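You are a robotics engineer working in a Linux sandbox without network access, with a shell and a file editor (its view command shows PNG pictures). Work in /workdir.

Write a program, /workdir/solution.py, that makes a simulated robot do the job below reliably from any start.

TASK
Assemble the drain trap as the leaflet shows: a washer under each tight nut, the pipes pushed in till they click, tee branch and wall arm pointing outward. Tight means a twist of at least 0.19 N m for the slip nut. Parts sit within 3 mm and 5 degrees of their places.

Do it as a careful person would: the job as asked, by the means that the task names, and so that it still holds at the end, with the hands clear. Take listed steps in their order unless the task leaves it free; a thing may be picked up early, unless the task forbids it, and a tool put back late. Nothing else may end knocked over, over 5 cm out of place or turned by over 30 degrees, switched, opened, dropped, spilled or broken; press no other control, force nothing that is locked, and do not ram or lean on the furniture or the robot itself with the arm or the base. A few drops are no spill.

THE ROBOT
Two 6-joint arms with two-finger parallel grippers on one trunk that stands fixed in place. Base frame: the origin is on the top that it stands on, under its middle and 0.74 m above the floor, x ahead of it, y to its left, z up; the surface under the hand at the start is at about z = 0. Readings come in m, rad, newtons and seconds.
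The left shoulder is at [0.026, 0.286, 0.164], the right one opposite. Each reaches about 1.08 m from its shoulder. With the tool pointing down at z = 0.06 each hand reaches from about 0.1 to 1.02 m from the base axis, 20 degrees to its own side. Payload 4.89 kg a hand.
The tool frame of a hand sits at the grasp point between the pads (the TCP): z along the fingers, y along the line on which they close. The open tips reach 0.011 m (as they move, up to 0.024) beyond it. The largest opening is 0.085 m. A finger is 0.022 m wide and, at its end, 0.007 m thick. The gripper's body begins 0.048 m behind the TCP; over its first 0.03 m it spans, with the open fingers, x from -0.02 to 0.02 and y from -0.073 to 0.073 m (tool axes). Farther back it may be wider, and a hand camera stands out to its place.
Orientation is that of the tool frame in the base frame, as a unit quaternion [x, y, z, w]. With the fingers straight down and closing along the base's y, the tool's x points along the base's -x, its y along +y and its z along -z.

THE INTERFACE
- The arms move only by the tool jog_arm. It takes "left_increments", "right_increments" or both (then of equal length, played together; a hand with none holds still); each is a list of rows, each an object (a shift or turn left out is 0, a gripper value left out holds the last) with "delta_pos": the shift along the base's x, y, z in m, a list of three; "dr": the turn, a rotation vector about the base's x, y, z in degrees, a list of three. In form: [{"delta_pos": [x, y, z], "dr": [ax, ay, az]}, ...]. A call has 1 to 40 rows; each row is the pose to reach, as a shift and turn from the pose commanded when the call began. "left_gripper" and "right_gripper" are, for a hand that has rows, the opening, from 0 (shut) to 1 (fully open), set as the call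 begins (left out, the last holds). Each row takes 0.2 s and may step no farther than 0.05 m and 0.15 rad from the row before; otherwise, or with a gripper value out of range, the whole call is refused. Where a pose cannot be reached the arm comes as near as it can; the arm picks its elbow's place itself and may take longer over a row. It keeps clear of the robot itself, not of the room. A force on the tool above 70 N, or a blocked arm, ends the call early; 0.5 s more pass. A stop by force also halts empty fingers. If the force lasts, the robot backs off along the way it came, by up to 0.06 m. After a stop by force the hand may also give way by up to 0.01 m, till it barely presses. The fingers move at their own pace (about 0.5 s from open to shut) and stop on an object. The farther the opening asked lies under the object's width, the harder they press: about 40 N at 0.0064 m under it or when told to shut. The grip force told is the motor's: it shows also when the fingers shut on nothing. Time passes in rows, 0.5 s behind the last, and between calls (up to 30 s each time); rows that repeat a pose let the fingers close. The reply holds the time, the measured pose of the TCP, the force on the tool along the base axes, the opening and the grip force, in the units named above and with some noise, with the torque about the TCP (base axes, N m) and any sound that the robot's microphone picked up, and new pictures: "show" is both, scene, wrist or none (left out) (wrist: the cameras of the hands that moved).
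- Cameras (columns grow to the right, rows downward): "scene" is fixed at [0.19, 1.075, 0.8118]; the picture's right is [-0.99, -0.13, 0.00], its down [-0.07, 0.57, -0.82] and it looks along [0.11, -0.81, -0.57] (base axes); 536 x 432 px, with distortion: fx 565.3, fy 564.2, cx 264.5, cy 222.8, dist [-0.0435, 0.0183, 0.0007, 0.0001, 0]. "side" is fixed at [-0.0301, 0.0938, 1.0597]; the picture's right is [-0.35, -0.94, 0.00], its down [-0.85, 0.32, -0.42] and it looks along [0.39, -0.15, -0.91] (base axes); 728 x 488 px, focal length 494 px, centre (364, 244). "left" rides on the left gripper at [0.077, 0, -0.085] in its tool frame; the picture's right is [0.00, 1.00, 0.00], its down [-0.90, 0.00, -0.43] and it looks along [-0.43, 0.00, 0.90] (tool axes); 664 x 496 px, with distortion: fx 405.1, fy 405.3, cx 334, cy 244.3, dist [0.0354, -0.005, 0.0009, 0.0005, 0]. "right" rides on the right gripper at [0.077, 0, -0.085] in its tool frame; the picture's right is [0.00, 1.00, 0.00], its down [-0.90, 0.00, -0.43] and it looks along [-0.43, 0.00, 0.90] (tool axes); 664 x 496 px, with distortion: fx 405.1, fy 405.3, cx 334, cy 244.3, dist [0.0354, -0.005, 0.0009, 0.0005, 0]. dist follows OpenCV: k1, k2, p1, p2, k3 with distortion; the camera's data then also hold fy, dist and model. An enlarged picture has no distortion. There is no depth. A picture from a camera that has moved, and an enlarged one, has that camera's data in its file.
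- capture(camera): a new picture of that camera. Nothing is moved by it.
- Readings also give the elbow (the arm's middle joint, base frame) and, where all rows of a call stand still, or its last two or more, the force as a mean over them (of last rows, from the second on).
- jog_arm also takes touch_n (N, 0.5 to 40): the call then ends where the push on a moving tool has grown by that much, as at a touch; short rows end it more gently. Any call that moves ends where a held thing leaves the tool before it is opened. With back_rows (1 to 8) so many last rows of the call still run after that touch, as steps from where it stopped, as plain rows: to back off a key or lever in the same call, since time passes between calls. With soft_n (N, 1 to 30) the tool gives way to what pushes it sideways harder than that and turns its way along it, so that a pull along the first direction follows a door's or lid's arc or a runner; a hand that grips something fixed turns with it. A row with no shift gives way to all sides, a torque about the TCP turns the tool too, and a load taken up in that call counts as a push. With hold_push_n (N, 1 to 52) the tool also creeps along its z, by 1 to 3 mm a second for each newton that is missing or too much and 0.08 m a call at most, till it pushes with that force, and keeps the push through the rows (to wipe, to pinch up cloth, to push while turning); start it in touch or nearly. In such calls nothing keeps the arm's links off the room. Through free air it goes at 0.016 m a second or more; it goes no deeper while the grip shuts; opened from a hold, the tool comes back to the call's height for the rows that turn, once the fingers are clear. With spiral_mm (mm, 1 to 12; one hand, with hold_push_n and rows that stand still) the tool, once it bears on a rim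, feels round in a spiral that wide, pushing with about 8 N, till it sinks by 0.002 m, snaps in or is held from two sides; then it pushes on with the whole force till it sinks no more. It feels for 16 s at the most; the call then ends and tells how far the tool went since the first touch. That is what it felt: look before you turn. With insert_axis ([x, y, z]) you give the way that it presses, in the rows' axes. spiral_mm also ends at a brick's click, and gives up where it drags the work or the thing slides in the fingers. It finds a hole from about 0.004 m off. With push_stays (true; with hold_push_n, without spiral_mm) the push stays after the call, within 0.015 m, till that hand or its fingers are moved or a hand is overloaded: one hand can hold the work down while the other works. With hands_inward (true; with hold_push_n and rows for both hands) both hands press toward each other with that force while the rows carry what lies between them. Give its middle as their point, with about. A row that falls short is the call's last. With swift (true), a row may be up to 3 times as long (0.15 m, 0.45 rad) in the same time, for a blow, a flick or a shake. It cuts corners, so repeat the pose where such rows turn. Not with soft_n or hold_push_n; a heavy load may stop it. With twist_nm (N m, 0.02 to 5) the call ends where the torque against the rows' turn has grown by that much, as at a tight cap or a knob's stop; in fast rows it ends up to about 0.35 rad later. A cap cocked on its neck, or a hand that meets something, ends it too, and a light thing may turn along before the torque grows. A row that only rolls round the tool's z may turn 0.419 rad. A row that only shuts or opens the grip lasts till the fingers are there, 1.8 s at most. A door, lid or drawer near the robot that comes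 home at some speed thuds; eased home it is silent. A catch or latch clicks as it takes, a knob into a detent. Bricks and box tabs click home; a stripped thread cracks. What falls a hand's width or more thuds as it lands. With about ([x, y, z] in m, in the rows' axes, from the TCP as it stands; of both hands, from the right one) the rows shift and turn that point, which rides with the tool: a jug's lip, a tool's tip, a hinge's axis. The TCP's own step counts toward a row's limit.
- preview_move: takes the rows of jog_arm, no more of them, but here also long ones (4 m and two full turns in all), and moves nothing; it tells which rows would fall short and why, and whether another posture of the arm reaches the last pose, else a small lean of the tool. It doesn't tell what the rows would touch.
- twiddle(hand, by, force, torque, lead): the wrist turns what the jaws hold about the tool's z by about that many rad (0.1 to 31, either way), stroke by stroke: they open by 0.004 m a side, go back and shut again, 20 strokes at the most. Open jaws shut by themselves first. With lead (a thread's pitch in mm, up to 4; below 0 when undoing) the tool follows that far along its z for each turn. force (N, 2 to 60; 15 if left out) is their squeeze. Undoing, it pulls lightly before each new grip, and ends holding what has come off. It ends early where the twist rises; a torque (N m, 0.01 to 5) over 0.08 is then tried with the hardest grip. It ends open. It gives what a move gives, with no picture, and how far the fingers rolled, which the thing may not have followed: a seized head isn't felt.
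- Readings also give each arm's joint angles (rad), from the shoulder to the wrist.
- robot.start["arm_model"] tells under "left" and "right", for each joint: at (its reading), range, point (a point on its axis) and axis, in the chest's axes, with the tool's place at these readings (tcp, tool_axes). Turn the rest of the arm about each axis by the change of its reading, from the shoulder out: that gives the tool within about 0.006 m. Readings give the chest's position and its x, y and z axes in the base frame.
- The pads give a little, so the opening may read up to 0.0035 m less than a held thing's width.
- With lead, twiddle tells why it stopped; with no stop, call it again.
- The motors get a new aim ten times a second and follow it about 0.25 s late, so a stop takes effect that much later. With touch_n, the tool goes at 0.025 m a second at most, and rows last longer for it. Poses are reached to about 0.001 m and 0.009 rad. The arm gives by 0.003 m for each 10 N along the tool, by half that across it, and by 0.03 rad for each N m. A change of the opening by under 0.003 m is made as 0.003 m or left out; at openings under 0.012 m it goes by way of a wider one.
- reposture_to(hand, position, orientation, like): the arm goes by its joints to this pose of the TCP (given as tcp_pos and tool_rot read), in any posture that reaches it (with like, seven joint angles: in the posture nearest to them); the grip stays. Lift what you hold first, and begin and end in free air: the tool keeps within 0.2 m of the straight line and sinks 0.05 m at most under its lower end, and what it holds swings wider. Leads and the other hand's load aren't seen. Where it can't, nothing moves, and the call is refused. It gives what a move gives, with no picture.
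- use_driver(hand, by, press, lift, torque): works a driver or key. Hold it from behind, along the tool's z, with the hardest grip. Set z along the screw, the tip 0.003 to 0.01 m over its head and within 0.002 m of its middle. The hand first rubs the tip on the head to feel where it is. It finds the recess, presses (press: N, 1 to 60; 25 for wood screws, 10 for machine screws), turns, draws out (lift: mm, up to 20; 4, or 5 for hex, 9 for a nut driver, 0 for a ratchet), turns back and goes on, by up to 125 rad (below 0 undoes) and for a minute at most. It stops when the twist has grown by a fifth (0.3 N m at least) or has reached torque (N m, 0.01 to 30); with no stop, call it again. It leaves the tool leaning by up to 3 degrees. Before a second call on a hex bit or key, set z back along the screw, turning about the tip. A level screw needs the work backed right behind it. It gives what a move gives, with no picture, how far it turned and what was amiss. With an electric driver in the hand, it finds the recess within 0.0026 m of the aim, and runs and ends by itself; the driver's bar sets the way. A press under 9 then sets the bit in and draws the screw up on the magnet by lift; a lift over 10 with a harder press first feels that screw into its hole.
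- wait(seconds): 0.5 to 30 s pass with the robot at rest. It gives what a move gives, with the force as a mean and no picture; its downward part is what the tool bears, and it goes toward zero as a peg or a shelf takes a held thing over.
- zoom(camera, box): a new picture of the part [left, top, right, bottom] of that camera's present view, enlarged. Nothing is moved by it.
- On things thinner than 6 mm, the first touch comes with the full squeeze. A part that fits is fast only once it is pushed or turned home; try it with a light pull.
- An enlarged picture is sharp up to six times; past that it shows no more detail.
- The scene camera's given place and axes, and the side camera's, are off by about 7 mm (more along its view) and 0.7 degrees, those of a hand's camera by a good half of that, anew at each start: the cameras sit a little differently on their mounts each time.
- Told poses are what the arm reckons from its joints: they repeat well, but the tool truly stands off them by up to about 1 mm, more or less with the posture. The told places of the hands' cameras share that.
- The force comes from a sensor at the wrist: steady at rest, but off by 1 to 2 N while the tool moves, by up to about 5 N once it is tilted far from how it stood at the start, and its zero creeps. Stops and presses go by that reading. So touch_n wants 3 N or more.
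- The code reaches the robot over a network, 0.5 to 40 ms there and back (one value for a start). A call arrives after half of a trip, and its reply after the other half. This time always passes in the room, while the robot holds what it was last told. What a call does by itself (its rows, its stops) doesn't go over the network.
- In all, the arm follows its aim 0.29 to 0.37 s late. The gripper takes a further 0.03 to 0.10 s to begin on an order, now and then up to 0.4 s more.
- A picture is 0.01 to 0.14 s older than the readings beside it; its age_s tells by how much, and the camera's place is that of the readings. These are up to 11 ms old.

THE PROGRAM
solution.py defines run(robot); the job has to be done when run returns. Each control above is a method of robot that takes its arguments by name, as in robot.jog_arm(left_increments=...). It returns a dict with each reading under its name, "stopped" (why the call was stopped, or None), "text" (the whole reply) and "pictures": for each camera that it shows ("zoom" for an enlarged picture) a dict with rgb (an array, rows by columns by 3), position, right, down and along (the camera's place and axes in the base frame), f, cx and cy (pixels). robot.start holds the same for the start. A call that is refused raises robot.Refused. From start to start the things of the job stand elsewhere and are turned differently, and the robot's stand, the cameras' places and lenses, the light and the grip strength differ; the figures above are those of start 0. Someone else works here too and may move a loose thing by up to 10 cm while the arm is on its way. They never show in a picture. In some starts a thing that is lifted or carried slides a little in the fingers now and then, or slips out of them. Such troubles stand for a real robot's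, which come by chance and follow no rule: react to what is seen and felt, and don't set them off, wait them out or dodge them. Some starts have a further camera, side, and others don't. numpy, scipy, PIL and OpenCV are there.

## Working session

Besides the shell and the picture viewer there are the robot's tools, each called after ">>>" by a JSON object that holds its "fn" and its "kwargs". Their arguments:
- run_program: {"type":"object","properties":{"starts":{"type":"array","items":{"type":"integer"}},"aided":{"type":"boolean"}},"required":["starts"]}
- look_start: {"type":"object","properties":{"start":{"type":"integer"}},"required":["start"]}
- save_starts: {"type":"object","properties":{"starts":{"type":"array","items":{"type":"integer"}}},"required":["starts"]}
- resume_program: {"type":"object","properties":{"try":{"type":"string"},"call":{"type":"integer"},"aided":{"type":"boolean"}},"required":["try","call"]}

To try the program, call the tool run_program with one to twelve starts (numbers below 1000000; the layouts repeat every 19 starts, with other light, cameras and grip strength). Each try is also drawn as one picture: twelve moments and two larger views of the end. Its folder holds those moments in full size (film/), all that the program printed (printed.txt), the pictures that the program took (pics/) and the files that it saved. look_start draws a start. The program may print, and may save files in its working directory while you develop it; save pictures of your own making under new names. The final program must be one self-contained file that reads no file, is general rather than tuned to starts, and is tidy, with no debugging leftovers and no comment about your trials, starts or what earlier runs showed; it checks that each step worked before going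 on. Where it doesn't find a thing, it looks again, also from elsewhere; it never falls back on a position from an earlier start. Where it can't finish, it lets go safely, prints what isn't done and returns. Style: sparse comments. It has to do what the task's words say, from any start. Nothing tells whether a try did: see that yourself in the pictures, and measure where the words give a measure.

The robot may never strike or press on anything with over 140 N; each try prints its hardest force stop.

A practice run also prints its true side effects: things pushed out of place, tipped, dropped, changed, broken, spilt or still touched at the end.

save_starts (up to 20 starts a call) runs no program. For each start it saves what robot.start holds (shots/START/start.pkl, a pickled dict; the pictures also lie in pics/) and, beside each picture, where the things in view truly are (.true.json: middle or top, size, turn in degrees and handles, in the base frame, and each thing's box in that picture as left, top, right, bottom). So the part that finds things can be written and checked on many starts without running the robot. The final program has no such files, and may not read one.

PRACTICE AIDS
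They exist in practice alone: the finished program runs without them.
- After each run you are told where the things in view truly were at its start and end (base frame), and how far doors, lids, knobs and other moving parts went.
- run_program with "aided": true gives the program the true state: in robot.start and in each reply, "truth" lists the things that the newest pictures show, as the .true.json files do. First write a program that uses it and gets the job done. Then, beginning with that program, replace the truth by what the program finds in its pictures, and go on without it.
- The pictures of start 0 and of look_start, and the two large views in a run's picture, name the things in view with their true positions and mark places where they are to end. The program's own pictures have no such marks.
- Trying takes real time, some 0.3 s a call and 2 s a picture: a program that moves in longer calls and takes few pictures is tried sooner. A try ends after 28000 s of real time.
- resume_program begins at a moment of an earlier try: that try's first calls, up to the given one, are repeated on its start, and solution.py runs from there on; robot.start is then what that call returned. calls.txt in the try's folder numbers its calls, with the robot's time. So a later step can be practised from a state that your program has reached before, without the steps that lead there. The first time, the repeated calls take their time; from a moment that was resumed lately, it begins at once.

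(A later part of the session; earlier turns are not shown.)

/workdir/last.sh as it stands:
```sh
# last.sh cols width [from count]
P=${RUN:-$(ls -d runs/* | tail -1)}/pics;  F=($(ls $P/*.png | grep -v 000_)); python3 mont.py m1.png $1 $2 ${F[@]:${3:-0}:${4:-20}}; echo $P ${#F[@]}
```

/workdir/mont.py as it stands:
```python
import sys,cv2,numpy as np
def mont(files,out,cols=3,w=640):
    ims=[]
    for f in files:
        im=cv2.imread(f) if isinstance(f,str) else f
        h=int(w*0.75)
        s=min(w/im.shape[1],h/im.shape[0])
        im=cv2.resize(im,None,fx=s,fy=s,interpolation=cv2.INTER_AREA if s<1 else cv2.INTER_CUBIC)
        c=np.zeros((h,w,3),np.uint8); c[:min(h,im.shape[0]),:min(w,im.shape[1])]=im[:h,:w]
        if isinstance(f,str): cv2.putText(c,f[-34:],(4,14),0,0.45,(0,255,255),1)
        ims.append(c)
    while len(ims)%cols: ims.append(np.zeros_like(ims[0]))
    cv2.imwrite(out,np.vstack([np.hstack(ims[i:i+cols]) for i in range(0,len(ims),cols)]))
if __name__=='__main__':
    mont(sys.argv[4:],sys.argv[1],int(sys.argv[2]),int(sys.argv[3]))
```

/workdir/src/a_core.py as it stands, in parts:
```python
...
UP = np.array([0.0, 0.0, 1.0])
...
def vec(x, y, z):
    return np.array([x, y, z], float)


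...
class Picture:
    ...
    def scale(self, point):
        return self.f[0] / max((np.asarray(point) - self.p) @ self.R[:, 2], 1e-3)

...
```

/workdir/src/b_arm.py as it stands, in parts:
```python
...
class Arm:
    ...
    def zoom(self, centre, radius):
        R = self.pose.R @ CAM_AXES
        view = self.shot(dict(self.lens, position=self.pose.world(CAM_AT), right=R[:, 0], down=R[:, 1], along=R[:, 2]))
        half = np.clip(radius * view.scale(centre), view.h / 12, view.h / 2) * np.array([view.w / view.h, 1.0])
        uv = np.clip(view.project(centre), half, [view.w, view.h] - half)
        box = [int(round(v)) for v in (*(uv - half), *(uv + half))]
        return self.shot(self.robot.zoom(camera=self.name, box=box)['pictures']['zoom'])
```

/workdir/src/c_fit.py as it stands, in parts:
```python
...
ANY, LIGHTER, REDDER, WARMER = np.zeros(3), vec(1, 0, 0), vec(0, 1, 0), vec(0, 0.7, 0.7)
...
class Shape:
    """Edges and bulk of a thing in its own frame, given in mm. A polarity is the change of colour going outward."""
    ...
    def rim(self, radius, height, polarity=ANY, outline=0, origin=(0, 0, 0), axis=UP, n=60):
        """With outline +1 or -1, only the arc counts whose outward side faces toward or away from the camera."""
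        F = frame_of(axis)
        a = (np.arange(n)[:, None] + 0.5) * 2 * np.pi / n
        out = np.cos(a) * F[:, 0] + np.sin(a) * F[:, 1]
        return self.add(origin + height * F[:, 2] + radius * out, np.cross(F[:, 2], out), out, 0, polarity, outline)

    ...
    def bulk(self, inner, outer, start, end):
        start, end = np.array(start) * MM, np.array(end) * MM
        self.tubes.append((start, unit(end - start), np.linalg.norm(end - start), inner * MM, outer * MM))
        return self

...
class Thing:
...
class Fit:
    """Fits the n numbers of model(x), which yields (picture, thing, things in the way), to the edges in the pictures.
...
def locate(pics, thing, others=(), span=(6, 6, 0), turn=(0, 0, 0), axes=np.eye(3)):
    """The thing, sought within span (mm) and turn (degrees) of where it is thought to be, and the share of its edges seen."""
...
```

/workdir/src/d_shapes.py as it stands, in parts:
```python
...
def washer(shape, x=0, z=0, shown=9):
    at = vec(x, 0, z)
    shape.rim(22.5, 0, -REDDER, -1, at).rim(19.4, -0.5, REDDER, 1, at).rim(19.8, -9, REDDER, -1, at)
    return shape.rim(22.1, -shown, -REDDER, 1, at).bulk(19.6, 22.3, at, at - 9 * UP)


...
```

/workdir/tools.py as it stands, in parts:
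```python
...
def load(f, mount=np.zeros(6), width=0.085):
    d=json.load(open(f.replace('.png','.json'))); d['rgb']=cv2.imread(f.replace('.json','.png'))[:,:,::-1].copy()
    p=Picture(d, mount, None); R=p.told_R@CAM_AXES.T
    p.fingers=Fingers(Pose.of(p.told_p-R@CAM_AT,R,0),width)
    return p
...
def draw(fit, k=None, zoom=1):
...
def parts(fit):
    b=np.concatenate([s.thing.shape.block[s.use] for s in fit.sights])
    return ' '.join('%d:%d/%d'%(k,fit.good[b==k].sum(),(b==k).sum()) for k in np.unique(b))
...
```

```bash
cd /workdir; cut -c1-200 runs/018_start0/printed.txt | head -125; ls runs/018_start0; cp -r src src_v1
```

```text
 cal [254.  -13.8 228.4] y0.1 l[-0.  25.1] [221.8 -14.9 122.9] y148.5 t0.0 s0.83
 cal [222.2 -18.  204.4] y90.0 l[ 0.2 -0. ] [224.3 -13.9 122.8] y148.5 t0.0 s0.72
 cal [232.1 -19.5 340.8] y-30.0 l[10.2 17.3] [220.3 -13.8 122.7] y148.5 t0.0 s0.88
 cal [221.7 -16.7 204.6] y-89.9 l[5.1 0.1] [218.7 -10.9 122.7] y148.5 t0.0 s0.80
 cal [260.6  31.9 259.4] y-130.3 l[-7.7  6.5] [221.   -9.5 121.6] y148.5 t0.0 s0.87
 cal [206.4 -10.3 212.7] y-189.9 l[ -2.5 -14.7] [222.6  -9.5 122.5] y148.5 t0.0 s0.79
calibrated [ 4.2 -0.4  4.2] [-0.03, -0.39, -0.36] [221.6 -12.2 118.7] y148.9 t0.0 s0.00 share 0.79
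 label -1 [294.4 108.8 170. ] y-121.2 l[-6.6  4. ] [4.150000095367432, 0.14000000059604645, 0.25999999046325684] [-0.0, -0.0, -0.0] 145 200
  no [ 148.6 -132.9  170. ] y58.9 l[ 6.8 -4.1] cost 0.0 left hand would fall short: row 15, 16 (row 15: joint 6 at its end (1 is at the shoulder); short by 0.004 m and 1.03 rad; another posture of the
 label 1 [ 131.5 -117.7  170.4] y38.8 l[ 4.8 -6.4] [4.099999904632568, 0.019999999552965164, 0.11999999731779099] [0.15000000596046448, 0.05000000074505806, 0.07999999821186066] 145 200
trap [221.6 -12.2 118.7] y-31.1 t0.0 s0.00
   washer [251.7 340.   13.2] y0.0 t0.0 s0.83
   washer [245.9 196.1  14.8] y-0.0 t0.0 s0.71
   washer [248.9 267.7  15. ] y0.0 t0.0 s0.61
   slip nut [ 260.8 -415.9   23.5] y-0.0 t0.0 s0.60
   slip nut [ 228.3 -260.5   25.6] y-0.0 t0.0 s0.54
   slip nut [ 244.4 -337.8   24.6] y-0.0 t0.0 s0.53
   wall arm [ 321.9 -249.6   95.7] y-78.0 t0.0 s0.99
   tee [342.8 284.3 113.9] y87.8 t0.0 s0.85
   tailpiece [338.7 193.8  89.4] y-0.0 t0.0 s0.62
== t58 real 37 cpu 11
take washer [245.9 195.7 150.9] y-60.0 l[ 0.  -0.2] part [246.4 195.9  12.8] y-0.0 t0.0 s0.98
 at grasp [246.4 196.   29.8] y-60.0 l[ 0.  -0.2] part [246.5 195.9  13. ] y-0.0 t0.0 s0.86
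 closed [246.4 196.   29.8] y-60.0 l[-0.1 -0.1] 44.2 [-0.1  0.1  0.4]
 seat [210.8 -38.1 165.1] y-60.0 l[ 0.  -0.2] [182.5  11.7 118.7] y-0.0 t0.0 s0.91 change [0.3 0.1 0.1]
 held [211.5 -37.7 149.4] y0.0 t0.7 s0.67 change [ 0.1  0.8 -1.1]
 held [182.6  11.7 138.7] y-0.0 t0.2 s0.68 change [-0.2 -0.2 -0.4]
  !  | stopped in row 8 (left hand): the force on the tool changed by as much as was asked; the commanded pose now li
 entry [-0.1  0.1  0.6] [0.1 0.1 0.6]
 rest [-0.1  0.1  0.6] [0.1 0.1 0.6]
 placed [182.7  11.  122.3] y0.0 t2.1 s0.76 off [ 0.1 -0.7 -2.5]
== t97 real 54 cpu 12
take slip nut [ 228.5 -260.2  159.1] y-45.1 l[-0.3 -0. ] part [ 228.6 -260.4   23.8] y-0.0 t0.0 s0.85
 at grasp [ 228.5 -260.7   29.9] y-45.1 l[-0.3 -0. ] part [ 228.8 -260.5   24.2] y-0.0 t0.0 s0.81
 closed [ 228.5 -260.7   30. ] y-45.1 l[-0.3 -0. ] 57.0 [0.  0.2 0.8]
 seat [206.7 -40.6 169.8] y-64.9 l[-0.3  0. ] [182.3  11.9 117.6] y0.0 t0.0 s0.65 change [ 0.1  0.3 -1.1]
 held [207.4 -40.5 164.1] y-19.8 t0.6 s0.75 change [-0.1  0.6 -0. ]
 held [182.6  12.  153.6] y-19.8 t0.1 s0.79 change [-0.   0.  -0.1]
 entry [ 0.1 -0.1  6.4] [0.1 0.5 0.1]
  !  | stopped in row 5 (left hand): the force on the tool changed by as much as was asked; the commanded pose now li
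 rest [ 0.3 -0.2  1.4] [0.1 0.  0.9]
 placed [182.5  11.8 133.5] y-19.9 t0.2 s0.81 off [ 0.2 -0.1  0.9]
 twiddle [180.9  12.3 135.6] y-168.6 l[-0.1  0.1] 7.994 4
  !  | the twist at the wrist rose to the torque asked for
 twiddle [181.3  12.3 134.8] y-77.7 l[-0.4 -0.1] 4.189 4
 placed [182.3  11.9 127.3] y-19.9 t0.3 s0.80 off [-0.  -0.   0.8]
== t202 real 111 cpu 13
take washer [246.3 270.4 157. ] y-45.2 l[5.6 5.5] part [249.4 267.8  13.1] y0.0 t0.0 s0.97
 at grasp [247.  270.5  30.7] y-45.2 l[5.6 5.5] part [249.6 268.   13.1] y0.0 t0.0 s0.88
 closed [247.  270.5  30.7] y-45.2 l[5.6 5.5] 43.2 [0.2 0.  0.3]
 seat [283.9 -85.8 166.4] y-64.9 l[7.2 3.3] [260.5 -35.4 118.9] y-0.0 t0.0 s1.00 change [-0.4  0.6  0.2]
 held [285.9 -88.8 148.9] y-19.7 t1.6 s0.77 change [ 0.   0.5 -0.1]
 held [260.7 -34.7 138.4] y-19.8 t0.6 s0.78 change [ 0.2  0.2 -0. ]
  !  | stopped in row 10 (left hand): the force on the tool changed by as much as was asked; the commanded pose now l
 entry [ 0.5 -0.6 -0.6] [0.2 0.7 3.2]
 rest [ 0.5 -0.6 -0.6] [0.2 0.7 3.2]
 placed [261.  -35.9 122.9] y-19.9 t1.6 s0.93 off [ 0.5 -0.5 -2. ]
== t232 real 128 cpu 13
take slip nut [ 260.7 -416.2  159.5] y-30.3 l[ 0.1 -0.3] part [ 261.2 -414.8   23.8] y-0.0 t0.0 s0.93
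 at grasp [ 261.2 -415.    29.9] y-29.8 l[0.  0.1] part [ 261.5 -414.6   24.4] y-0.0 t0.0 s0.80
 closed [ 261.1 -414.9   30.1] y-29.8 l[0.1 0.1] 55.7 [-0.4  0.5  0.7]
 seat [280.7 -90.4 170.6] y-69.9 l[0.3 0.2] [260.9 -35.6 117.9] y0.0 t0.0 s0.71 change [-0.1  0.5 -0.8]
 held [281.6 -90.1 164.6] y-40.1 t0.8 s0.78 change [0.1 1.  0.3]
 held [261.  -35.3 154.3] y-40.1 t0.2 s0.82 change [-0.1 -0.2 -0.3]
 entry [0.2 0.1 6.2] [0.  0.6 0. ]
  !  | stopped in row 5 (left hand): the force on the tool changed by as much as was asked; the commanded pose now li
 rest [ 0.1 -0.2  0.9] [0.3 0.  0.8]
 placed [261.  -35.9 133.4] y-40.2 t0.3 s0.82 off [ 0.1 -0.4  0.6]
 twiddle [260.  -35.  136.6] y-168.0 l[0.1 0.1] 7.994 4
  !  | the twist at the wrist rose to the torque asked for
 twiddle [259.8 -35.1 135.6] y-19.5 l[0.5 0.3] 4.538 4
 placed [261.3 -35.4 127.2] y-40.2 t0.2 s0.82 off [0.4 0.2 0.3]
== t336 real 192 cpu 14
 board [220.6 -11.7 118.7] y-31.3 t0.0 s0.86
take tee [342.4 284.3 157. ] y-47.3 l[ 0. -0.] part [343.2 284.5 114.7] y87.7 t0.0 s0.88
 at grasp [343.4 284.4 114.2] y-47.3 l[ 0. -0.] part [342.9 284.3 114.7] y87.7 t0.0 s0.91
 closed [343.3 284.4 114.4] y-47.3 l[ 0. -0.] 48.300000000000004 [-0.5 -0.2  0.6]
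 seat [237.6  26.2 258.7] y13.7 l[-0.1 -0. ] [182.1  12.7 117.9] y0.0 t0.0 s0.82 change [ 0.8  0.5 -0.8]
 held [237.1  25.8 259.4] y148.8 t0.5 s0.79 change [ 0.4 -0.3 -0.5]
 held [182.2  12.5 246.9] y148.9 t0.1 s0.81 change [-0.3  0.1 -0.1]
 entry [ 0.4 -0.2 28.3] [ 0.   0.3 -0.4]
 rest [ 0.2 -0.3  3. ] [-0.1  0.3 -0.9]
  push [182.5  12.7 205.7] y13.7 l[0.3 0.2] [-0.3  0.5  2.7]
  push [182.5  12.5 205.6] y13.7 l[0.4 0.2] [-0.7  1.2  8.1]
  push [182.6  12.8 205.5] y13.7 l[0.2 0.3] [-1.1  0.6 12.7]
  push [182.8  12.8 205.1] y13.7 l[0.3 0.3] [-1.4  1.1 17.9]
  ! snap | 
  push [182.1  13.  204.2] y13.7 l[0.3 0.2] [-3.9  4.4 20.9]
 placed [181.9  12.6 205. ] y148.8 t0.1 s0.82 off [-0.2 -0.1  1.1]
== t381 real 224 cpu 15
 board [221.5 -11.8 118.7] y-31.3 t0.0 s0.78
take wall arm [ 321.5 -249.1  158.3] y-78.0 l[0.1 0.3] part [ 322.1 -249.2   95.1] y-78.1 t0.0 s1.00
 at grasp [ 322.3 -249.4   80.3] y-78.0 l[ 0.2 -0.3] part [ 322.4 -249.5   95.1] y-77.9 t0.0 s0.60
 closed [ 322.3 -249.4   80.4] y-78.0 l[ 0.  -0.3] 38.1 [-0.2 -0.1  0.4]
 seat [310.5 -65.9 224.4] y-31.3 l[0.4 0. ] [260.9 -35.2 118.1] y0.0 t0.0 s0.81 change [ 0.1  0.5 -0.6]
 held [311.4 -66.  239.9] y-31.2 t0.0 s0.45 change [-0.5  0.5 -0.8]
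 held [260.9 -35.2 227.4] y-31.2 t0.2 s0.46 change [0.1 0.  0. ]
 entry [ 0.2 -0.  27.8] [-0.4  0.3 -0.4]
 rest [-0.1 -0.4  3.5] [-0.7  1.   0.3]
  push [260.1 -35.6 171.7] y-31.3 l[ 0.3 -0.2] [-0.5  1.8  4.7]
  push [260.2 -35.6 171.6] y-31.3 l[ 0.3 -0.2] [-1.4  2.8  9.9]
  push [260.2 -35.7 171.6] y-31.3 l[ 0.3 -0.2] [-2.1  4.  14.8]
  push [260.3 -35.9 171.2] y-31.3 l[ 0.3 -0.2] [-2.9  4.6 19.4]
  ! snap | 
  push [259.9 -35.1 170.6] y-31.3 l[ 0.3 -0.2] [-3.4  7.  21.9]
 placed [260.5 -35.2 184.1] y-31.8 t0.3 s0.81 off [-0.4 -0.  -0.1]
== t425 real 254 cpu 16
take washer [251.  340.1 161.9] y-44.8 l[11.3 11.1] part [252.4 339.8  12.5] y0.0 t0.0 s0.97
 at grasp [251.8 339.9  31.6] y-44.8 l[11.3 11.1] part [252.6 340.1  12.8] y0.0 t0.0 s0.94
 closed [251.9 339.9  31.7] y-44.8 l[11.3 11.1] 43.2 [ 0.2 -0.9  0.3]
 seat [206.6 -40.5 255.2] y-65.0 l[14.4  6.5] [181.8  12.8 205.2] y-0.0 t0.0 s1.00 change [-0.4  0.7  0.5]
 held [206.9 -39.9 236.6] y-20.1 t1.6 s0.75 change [ 0.8  0.5 -0.1]
 held [182.   12.9 224. ] y-20.1 t0.3 s0.74 change [-0.4  0.3  0.3]
 entry [ 0.2 -0.1 -0.9] [-0.1 -0.2  1.9]
 rest [ 0.3 -0.1 -0.9] [-0.  -0.4  1.8]
 placed [182.2  12.6 208.8] y-20.1 t2.0 s0.91 off [ 0.4 -0.1 -2.4]
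== t458 real 276 cpu 16
take slip nut [ 244.3 -337.9  159.5] y-60.2 l[-0.1 -0.2] part [ 244.9 -337.9   23.7] y-0.0 t0.0 s0.90
 at grasp [ 245.1 -337.9   29.5] y-60.2 l[-0.1 -0.2] part [ 245.  -337.8   24.5] y-0.0 t0.0 s0.82
 closed [ 245.1 -337.9   29.7] y-60.1 l[-0.1 -0.2] 55.7 [-0.4  0.1  0.3]
 seat [211.1 -38.8 255.7] y-60.1 l[ 0.2 -0.1] [182.2  12.7 203.6] y0.0 t0.0 s0.66 change [-0.   0.7 -1.1]
 held [211.8 -38.4 250.4] y0.0 t0.9 s0.76 change [-0.2  0.8  0.1]
 held [182.1  12.6 239.7] y0.0 t0.7 s0.77 change [ 0.4 -0.1 -0.1]
 entry [-0.1  0.   5.9] [-0.3  0.3  0. ]
  !  | stopped in row 4 (left hand): the force on the tool changed by as much as was asked; the commanded pose now li
calls.txt
film
film.png
pics
printed.txt
solution.py
```

```bash
cd /workdir && ls runs/018_start0/pics/*.png | head -20 | tr '\n' ' '; bash last.sh 3 440 9 9
```

```text
runs/018_start0/pics/000_left.png runs/018_start0/pics/000_right.png runs/018_start0/pics/000_scene.png runs/018_start0/pics/000_side.png runs/018_start0/pics/008_left.png runs/018_start0/pics/012_left.png runs/018_start0/pics/015_left.png runs/018_start0/pics/019_zoom.png runs/018_start0/pics/023_zoom.png runs/018_start0/pics/027_zoom.png runs/018_start0/pics/030_zoom.png runs/018_start0/pics/034_zoom.png runs/018_start0/pics/037_zoom.png runs/018_start0/pics/041_zoom.png runs/018_start0/pics/047_zoom.png runs/018_start0/pics/052_zoom.png runs/018_start0/pics/056_zoom.png runs/018_start0/pics/062_zoom.png runs/018_start0/pics/063_zoom.png runs/018_start0/pics/065_zoom.png runs/018_start0/pics 70
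```

View /workdir/m1.png

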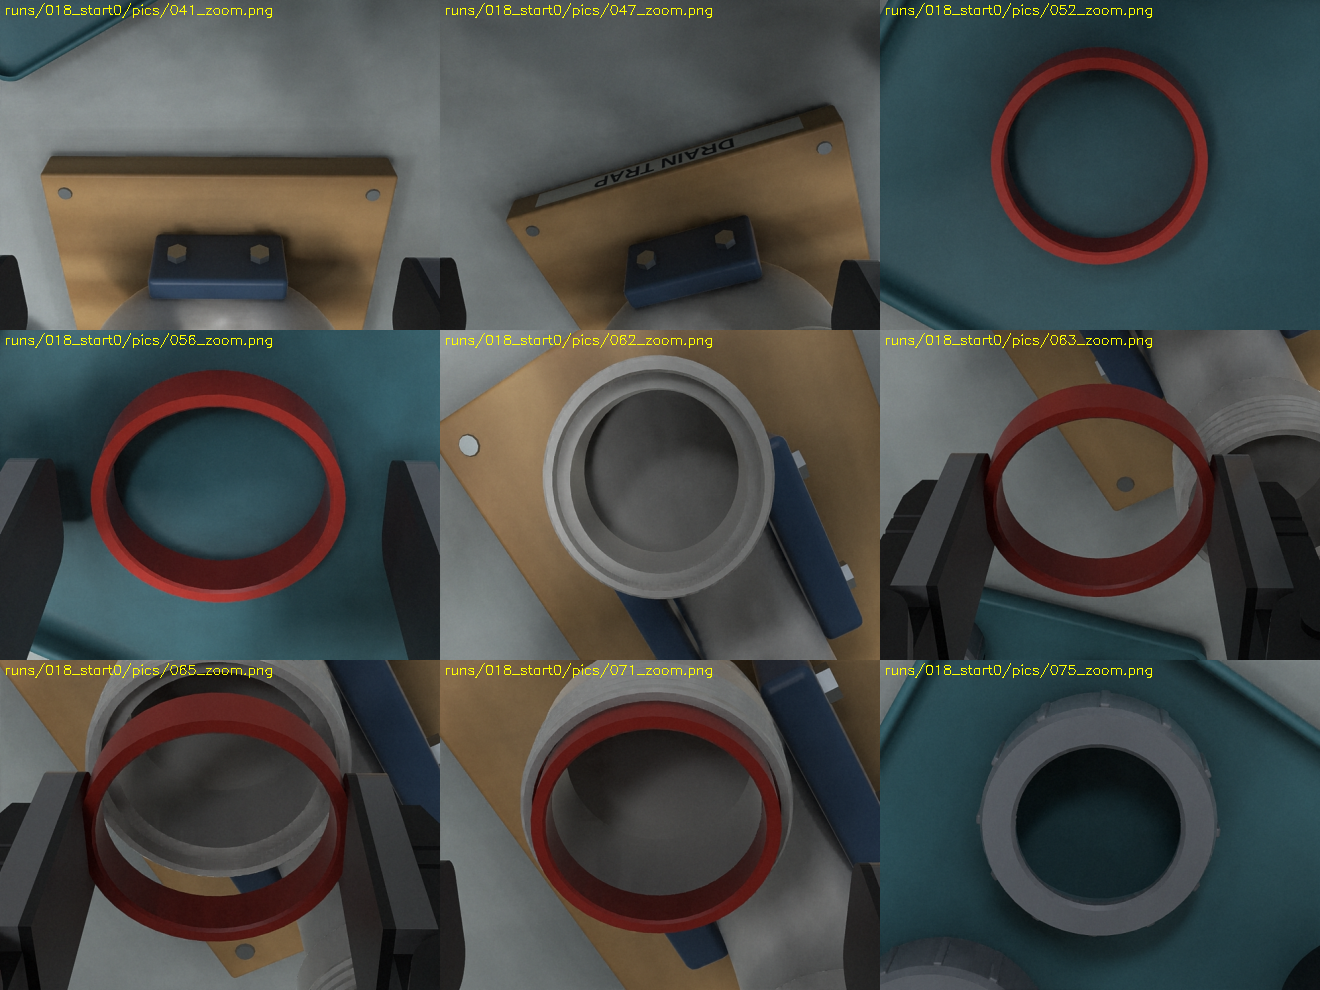

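```bash
cd /workdir && cut -c1-200 runs/014_start0/printed.txt | head -16; grep -h "the force on the tool changed" runs/0*/printed.txt | head -2 | cut -c1-600; grep -n "text" e*.py | head; cat > t9.py <<'E'
from tools import *
m=np.array([.0042,-.0004,.0042,*np.radians([-.03,-.39,-.36])])
pic=load('runs/018_start0/pics/071_zoom.png',m,0.058)
for sh in (washer(Shape()),washer(Shape(),shown=6),washer(Shape(),shown=6.5)):
    f=locate([pic],Thing(sh,vec(.1825,.0117,.1247)),span=(3,3,4),turn=(3,3,0)); print(f.p*1e3,f.tilt,f.share,parts(f.fit))
o=draw(f.fit)
pic=load('runs/018_start0/pics/065_zoom.png',m,0.044)
f=locate([pic],Thing(washer(Shape()),vec(.1825,.0117,.139)),span=(3,3,4),turn=(3,3,0)); print(f.p*1e3,f.tilt,f.share,parts(f.fit))
cv2.imwrite('m1.png',np.hstack(o+draw(f.fit)))
E
python3 t9.py
```

```text
grip l t217.5 [180.5  12.7 136.5] yaw -100.6 [ 1.4 -0.5] F [0.1 0.4 0.9] T [-0.1   0.01  0.  ] w 57.0 g 39.6 {}
0 yaw -102.0 [ 0.2 -0.3  0.5] [-0.01  0.04  0.35] 0.057 [('bend', [0.22, -0.011, 0.059], -31.0), (' nut', [0.181, 0.013, 0.117], -137.0)] [] None
1 yaw -104.0 [-0.1 -0.3  0.5] [0.   0.01 0.34] 0.057 [('bend', [0.22, -0.011, 0.059], -31.0), (' nut', [0.181, 0.013, 0.117], -139.0)] [] None
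2 yaw -106.0 [ 0.1 -0.2 -0.2] [-0.03  0.04  0.35] 0.057 [('bend', [0.22, -0.011, 0.059], -31.0), (' nut', [0.181, 0.013, 0.117], -141.0)] [] None
3 yaw -107.4 [-0.7 -0.8  0.1] [ 0.02 -0.04  0.75] 0.057 [('bend', [0.22, -0.011, 0.059], -31.0), (' nut', [0.181, 0.013, 0.117], -143.0)] [] None
4 yaw -109.0 [-0.1  0.  -0.3] [0.03 0.05 0.89] 0.057 [('bend', [0.22, -0.011, 0.059], -31.0), (' nut', [0.181, 0.013, 0.117], -143.0)] [] None
5 yaw -111.2 [-0.1  0.5  0.4] [-0.02  0.    0.75] 0.057 [('bend', [0.22, -0.011, 0.059], -31.0), (' nut', [0.181, 0.013, 0.117], -143.0)] [] None
6 yaw -113.6 [-0.8 -0.1  0.4] [-0.02 -0.07  0.69] 0.057 [('bend', [0.22, -0.011, 0.059], -31.0), (' nut', [0.181, 0.013, 0.117], -143.0)] [] None
7 yaw -115.6 [-0.3  0.1 -0.2] [-0.01 -0.04  0.58] 0.057 [('bend', [0.22, -0.011, 0.059], -31.0), (' nut', [0.181, 0.013, 0.117], -143.0)] [] None
8 yaw -117.7 [-0.3  0.   0.2] [-0.01 -0.04  0.53] 0.057 [('bend', [0.22, -0.011, 0.059], -31.0), (' nut', [0.181, 0.013, 0.117], -143.0)] [] None
9 yaw -120.0 [0.2 0.2 0.4] [-0.03  0.    0.45] 0.0563 [('bend', [0.22, -0.011, 0.059], -31.0), (' nut', [0.181, 0.013, 0.117], -143.0)] [] None
10 yaw -121.9 [ 0.  -0.1  0.1] [ 0.01 -0.04  0.34] 0.056 [('bend', [0.22, -0.011, 0.059], -31.0), (' nut', [0.181, 0.013, 0.117], -143.0)] [] None
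11 yaw -124.5 [-0.2  0.2  0.5] [-0.03 -0.12  0.16] 0.0557 [('bend', [0.22, -0.011, 0.059], -31.0), (' nut', [0.181, 0.013, 0.117], -143.0)] [] None
12 yaw -128.2 [0.2 0.7 0.1] [-0.03 -0.03  0.86] 0.055 [('bend', [0.22, -0.011, 0.059], -31.0), (' nut', [0.181, 0.013, 0.117], -143.0)] [] None
13 yaw -132.6 [-1.3 -0.5  0.4] [-0.06 -0.08  1.23] 0.056 [('bend', [0.22, -0.011, 0.059], -31.0), (' nut', [0.181, 0.013, 0.117], -143.0)] [] None
14 yaw -138.2 [-1.5 -1.   0.4] [ 0.   -0.08  0.88] 0.057 [('bend', [0.22, -0.011, 0.059], -31.0), (' nut', [0.181, 0.013, 0.117], -143.0)] [] None
touch l t22.6 [245.5 195.8  20.4] yaw -90.0 [-0.1 -0.2] F [-0.2  0.   1. ] T [-0.01 -0.01  0.01] w 70.4 g 0.1 {'stopped': "stopped in row 18 (left hand): the force on the tool changed by as much as was asked; the commanded pose now lies on the row's line, as far along as the tool got", 'stopped in row 18 (left hand)': "the force on the tool changed by as much as was asked; the commanded pose now lies on the row's line, as far along as the tool got"}
touch l t31.6 [246.1 195.6  24.8] yaw -90.0 [0.2 0.2] F [0.  0.4 0.9] T [-0.06  0.    0.  ] w 52.5 g 0.0 {'stopped': "stopped in row 14 (left hand): the force on the tool changed by as much as was asked; the commanded pose now lies on the row's line, as far along as the tool got", 'stopped in row 14 (left hand)': "the force on the tool changed by as much as was asked; the commanded pose now lies on the row's line, as far along as the tool got"}
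e1.py:4:    print(r['text']); print(r.keys())
e1.py:7:    print(z['text']); print({k:(v if k!='rgb' else v.shape) for k,v in z['pictures']['zoom'].items()})
e11.py:5:        a.read(robot.twiddle(hand='left', by=3.0, force=15, torque=0.3, lead=2.0)); a.rep('tw'); print(a.reply['text'][:330].replace('\n',' | ')); tru(a,'nut')
e11.py:6:    print(a.reply['text'])
e3.py:11:            print(x,y,yaw, r['text'][:260].replace('\n',' | '))
e4.py:12:                t = robot.preview_move(right_increments=rows)['text']
[182.66  11.04 122.23] 2.0563831917522664 0.7583333333333333 0:36/37 1:19/25 2:28/35 3:8/23
[182.57  11.25 122.58] 1.8400554705045573 0.825 0:36/37 1:18/25 2:28/35 3:17/23
[182.54  11.3  122.68] 1.7294144608245445 0.8416666666666667 0:36/37 1:19/25 2:27/35 3:19/23
[182.39  12.2  139.61] 1.3326785954668414 0.7647058823529411 0:0/22 1:24/25 2:32/33 3:22/22
```

View /workdir/m1.png

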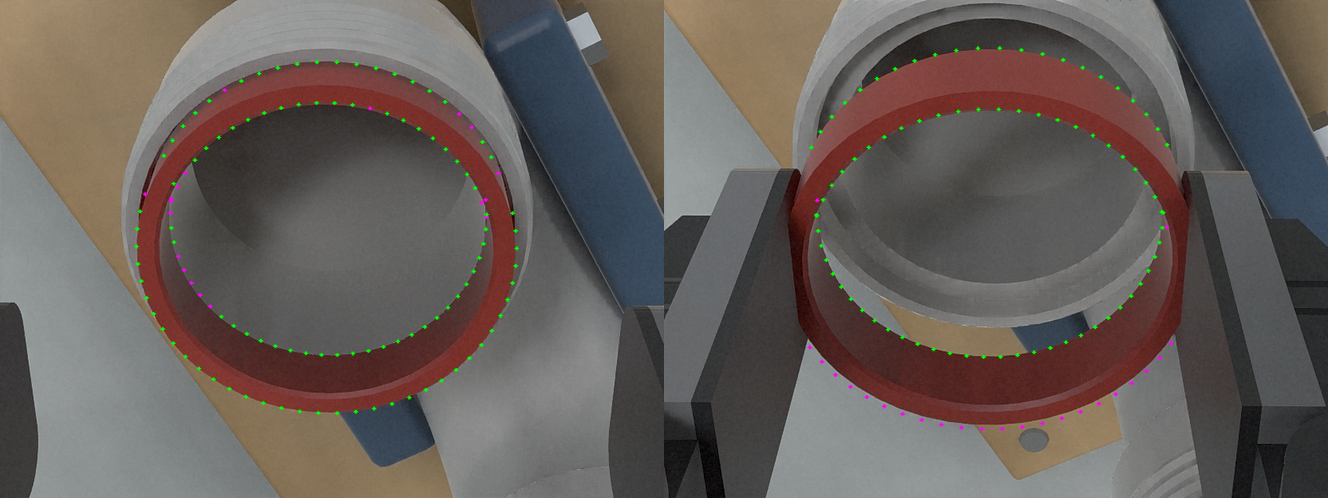

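```bash
cd /workdir && cat > t10.py <<'E'
from tools import *
m=np.array([.0042,-.0004,.0042,*np.radians([-.03,-.39,-.36])])
F=sorted(glob.glob('runs/018_start0/pics/*zoom.png')); print([f[-12:-9] for f in F])
def W(g,shown=9):
    at=vec(0,0,0); s=Shape()
    s.rim(g[0],0,-REDDER,-1,at).rim(g[1],-0.5,REDDER,1,at).rim(g[2],-9,REDDER,-1,at)
    return s.rim(g[3],-shown,-REDDER,1,at).bulk(19.6,21.9,at,at-9*UP)
obs=[(8,.058,vec(.2464,.1959,.0137),9),(9,.058,vec(.2464,.1959,.0137),9),(13,.058,vec(.1825,.0117,.1251),6.3),
     (21,.058,vec(.2494,.2678,.0137),9),(22,.058,vec(.2494,.2678,.0137),9),(26,.058,vec(.2607,-.0354,.1251),6.3)]
obs+=[(46,.058,vec(.2524,.3398,.0137),9),(47,.058,vec(.2524,.3398,.0137),9),(51,.058,vec(.182,.0128,.2112),6.3)]
ims=[]
for i,w,p,shown in obs:
    pic=load(F[i],m,w)
    fit=Fit(lambda x:[(pic,Thing(W(np.array([22.2,19.4,19.8,22.1])+x[2:],shown),p+[x[0]*.002,x[1]*.002,0]),())],6,(1.5,1.2,.8,.5,.4,.4))
    print(F[i][-12:-9],fit.x[:2]*2,np.array([22.2,19.4,19.8,22.1])+fit.x[2:],'%.2f'%fit.share,parts(fit),'px/mm %.1f'%(pic.scale(p)*1e-3))
    ims.append(cv2.resize(draw(fit)[0],None,fx=.6,fy=.6,interpolation=cv2.INTER_AREA))
cv2.imwrite('m1.png',np.vstack([np.hstack(ims[k:k+3]) for k in (0,3,6)]))
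E
python3 t10.py
```

```text
['019', '023', '027', '030', '034', '037', '041', '047', '052', '056', '062', '063', '065', '071', '075', '079', '085', '086', '088', '095', '106', '109', '113', '118', '119', '121', '127', '130', '134', '140', '141', '143', '149', '160', '166', '169', '175', '176', '178', '191', '197', '201', '206', '207', '209', '222', '225', '228', '234', '235', '237', '243', '247', '250', '255', '256', '258', '265', '275', '278', '281', '286', '287', '289', '303']
052 [-0.11  0.15] [22.21 19.5  19.69 22.13] 0.97 0:35/35 1:25/25 2:32/35 3:24/25 px/mm 7.4
056 [-0.09  0.28] [22.16 19.47 19.84 22.11] 0.97 0:35/35 1:25/25 2:29/33 3:25/25 px/mm 8.7
071 [-0.36  0.32] [21.85 19.58 19.67 22.41] 0.97 0:34/35 1:25/25 2:33/35 3:24/25 px/mm 8.6
109 [-0.08  0.04] [22.25 19.52 19.7  22.15] 0.97 0:36/36 1:24/24 2:33/36 3:23/24 px/mm 7.4
113 [0.03 0.33] [22.17 19.48 19.8  22.17] 0.99 0:36/36 1:24/24 2:33/34 3:24/24 px/mm 8.6
127 [0.15 0.06] [21.97 19.46 19.71 22.  ] 0.94 0:35/37 1:24/24 2:33/35 3:20/23 px/mm 8.5
225 [-0.11  0.18] [22.23 19.44 19.65 22.11] 0.96 0:38/38 1:22/22 2:34/38 3:21/22 px/mm 7.4
228 [0.03 0.44] [22.2  19.42 19.72 22.16] 0.98 0:39/39 1:22/22 2:36/38 3:21/21 px/mm 8.7
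243 [0.02 0.25] [21.98 19.48 19.71 22.38] 0.95 0:35/39 1:22/22 2:37/39 3:21/21 px/mm 8.5
```

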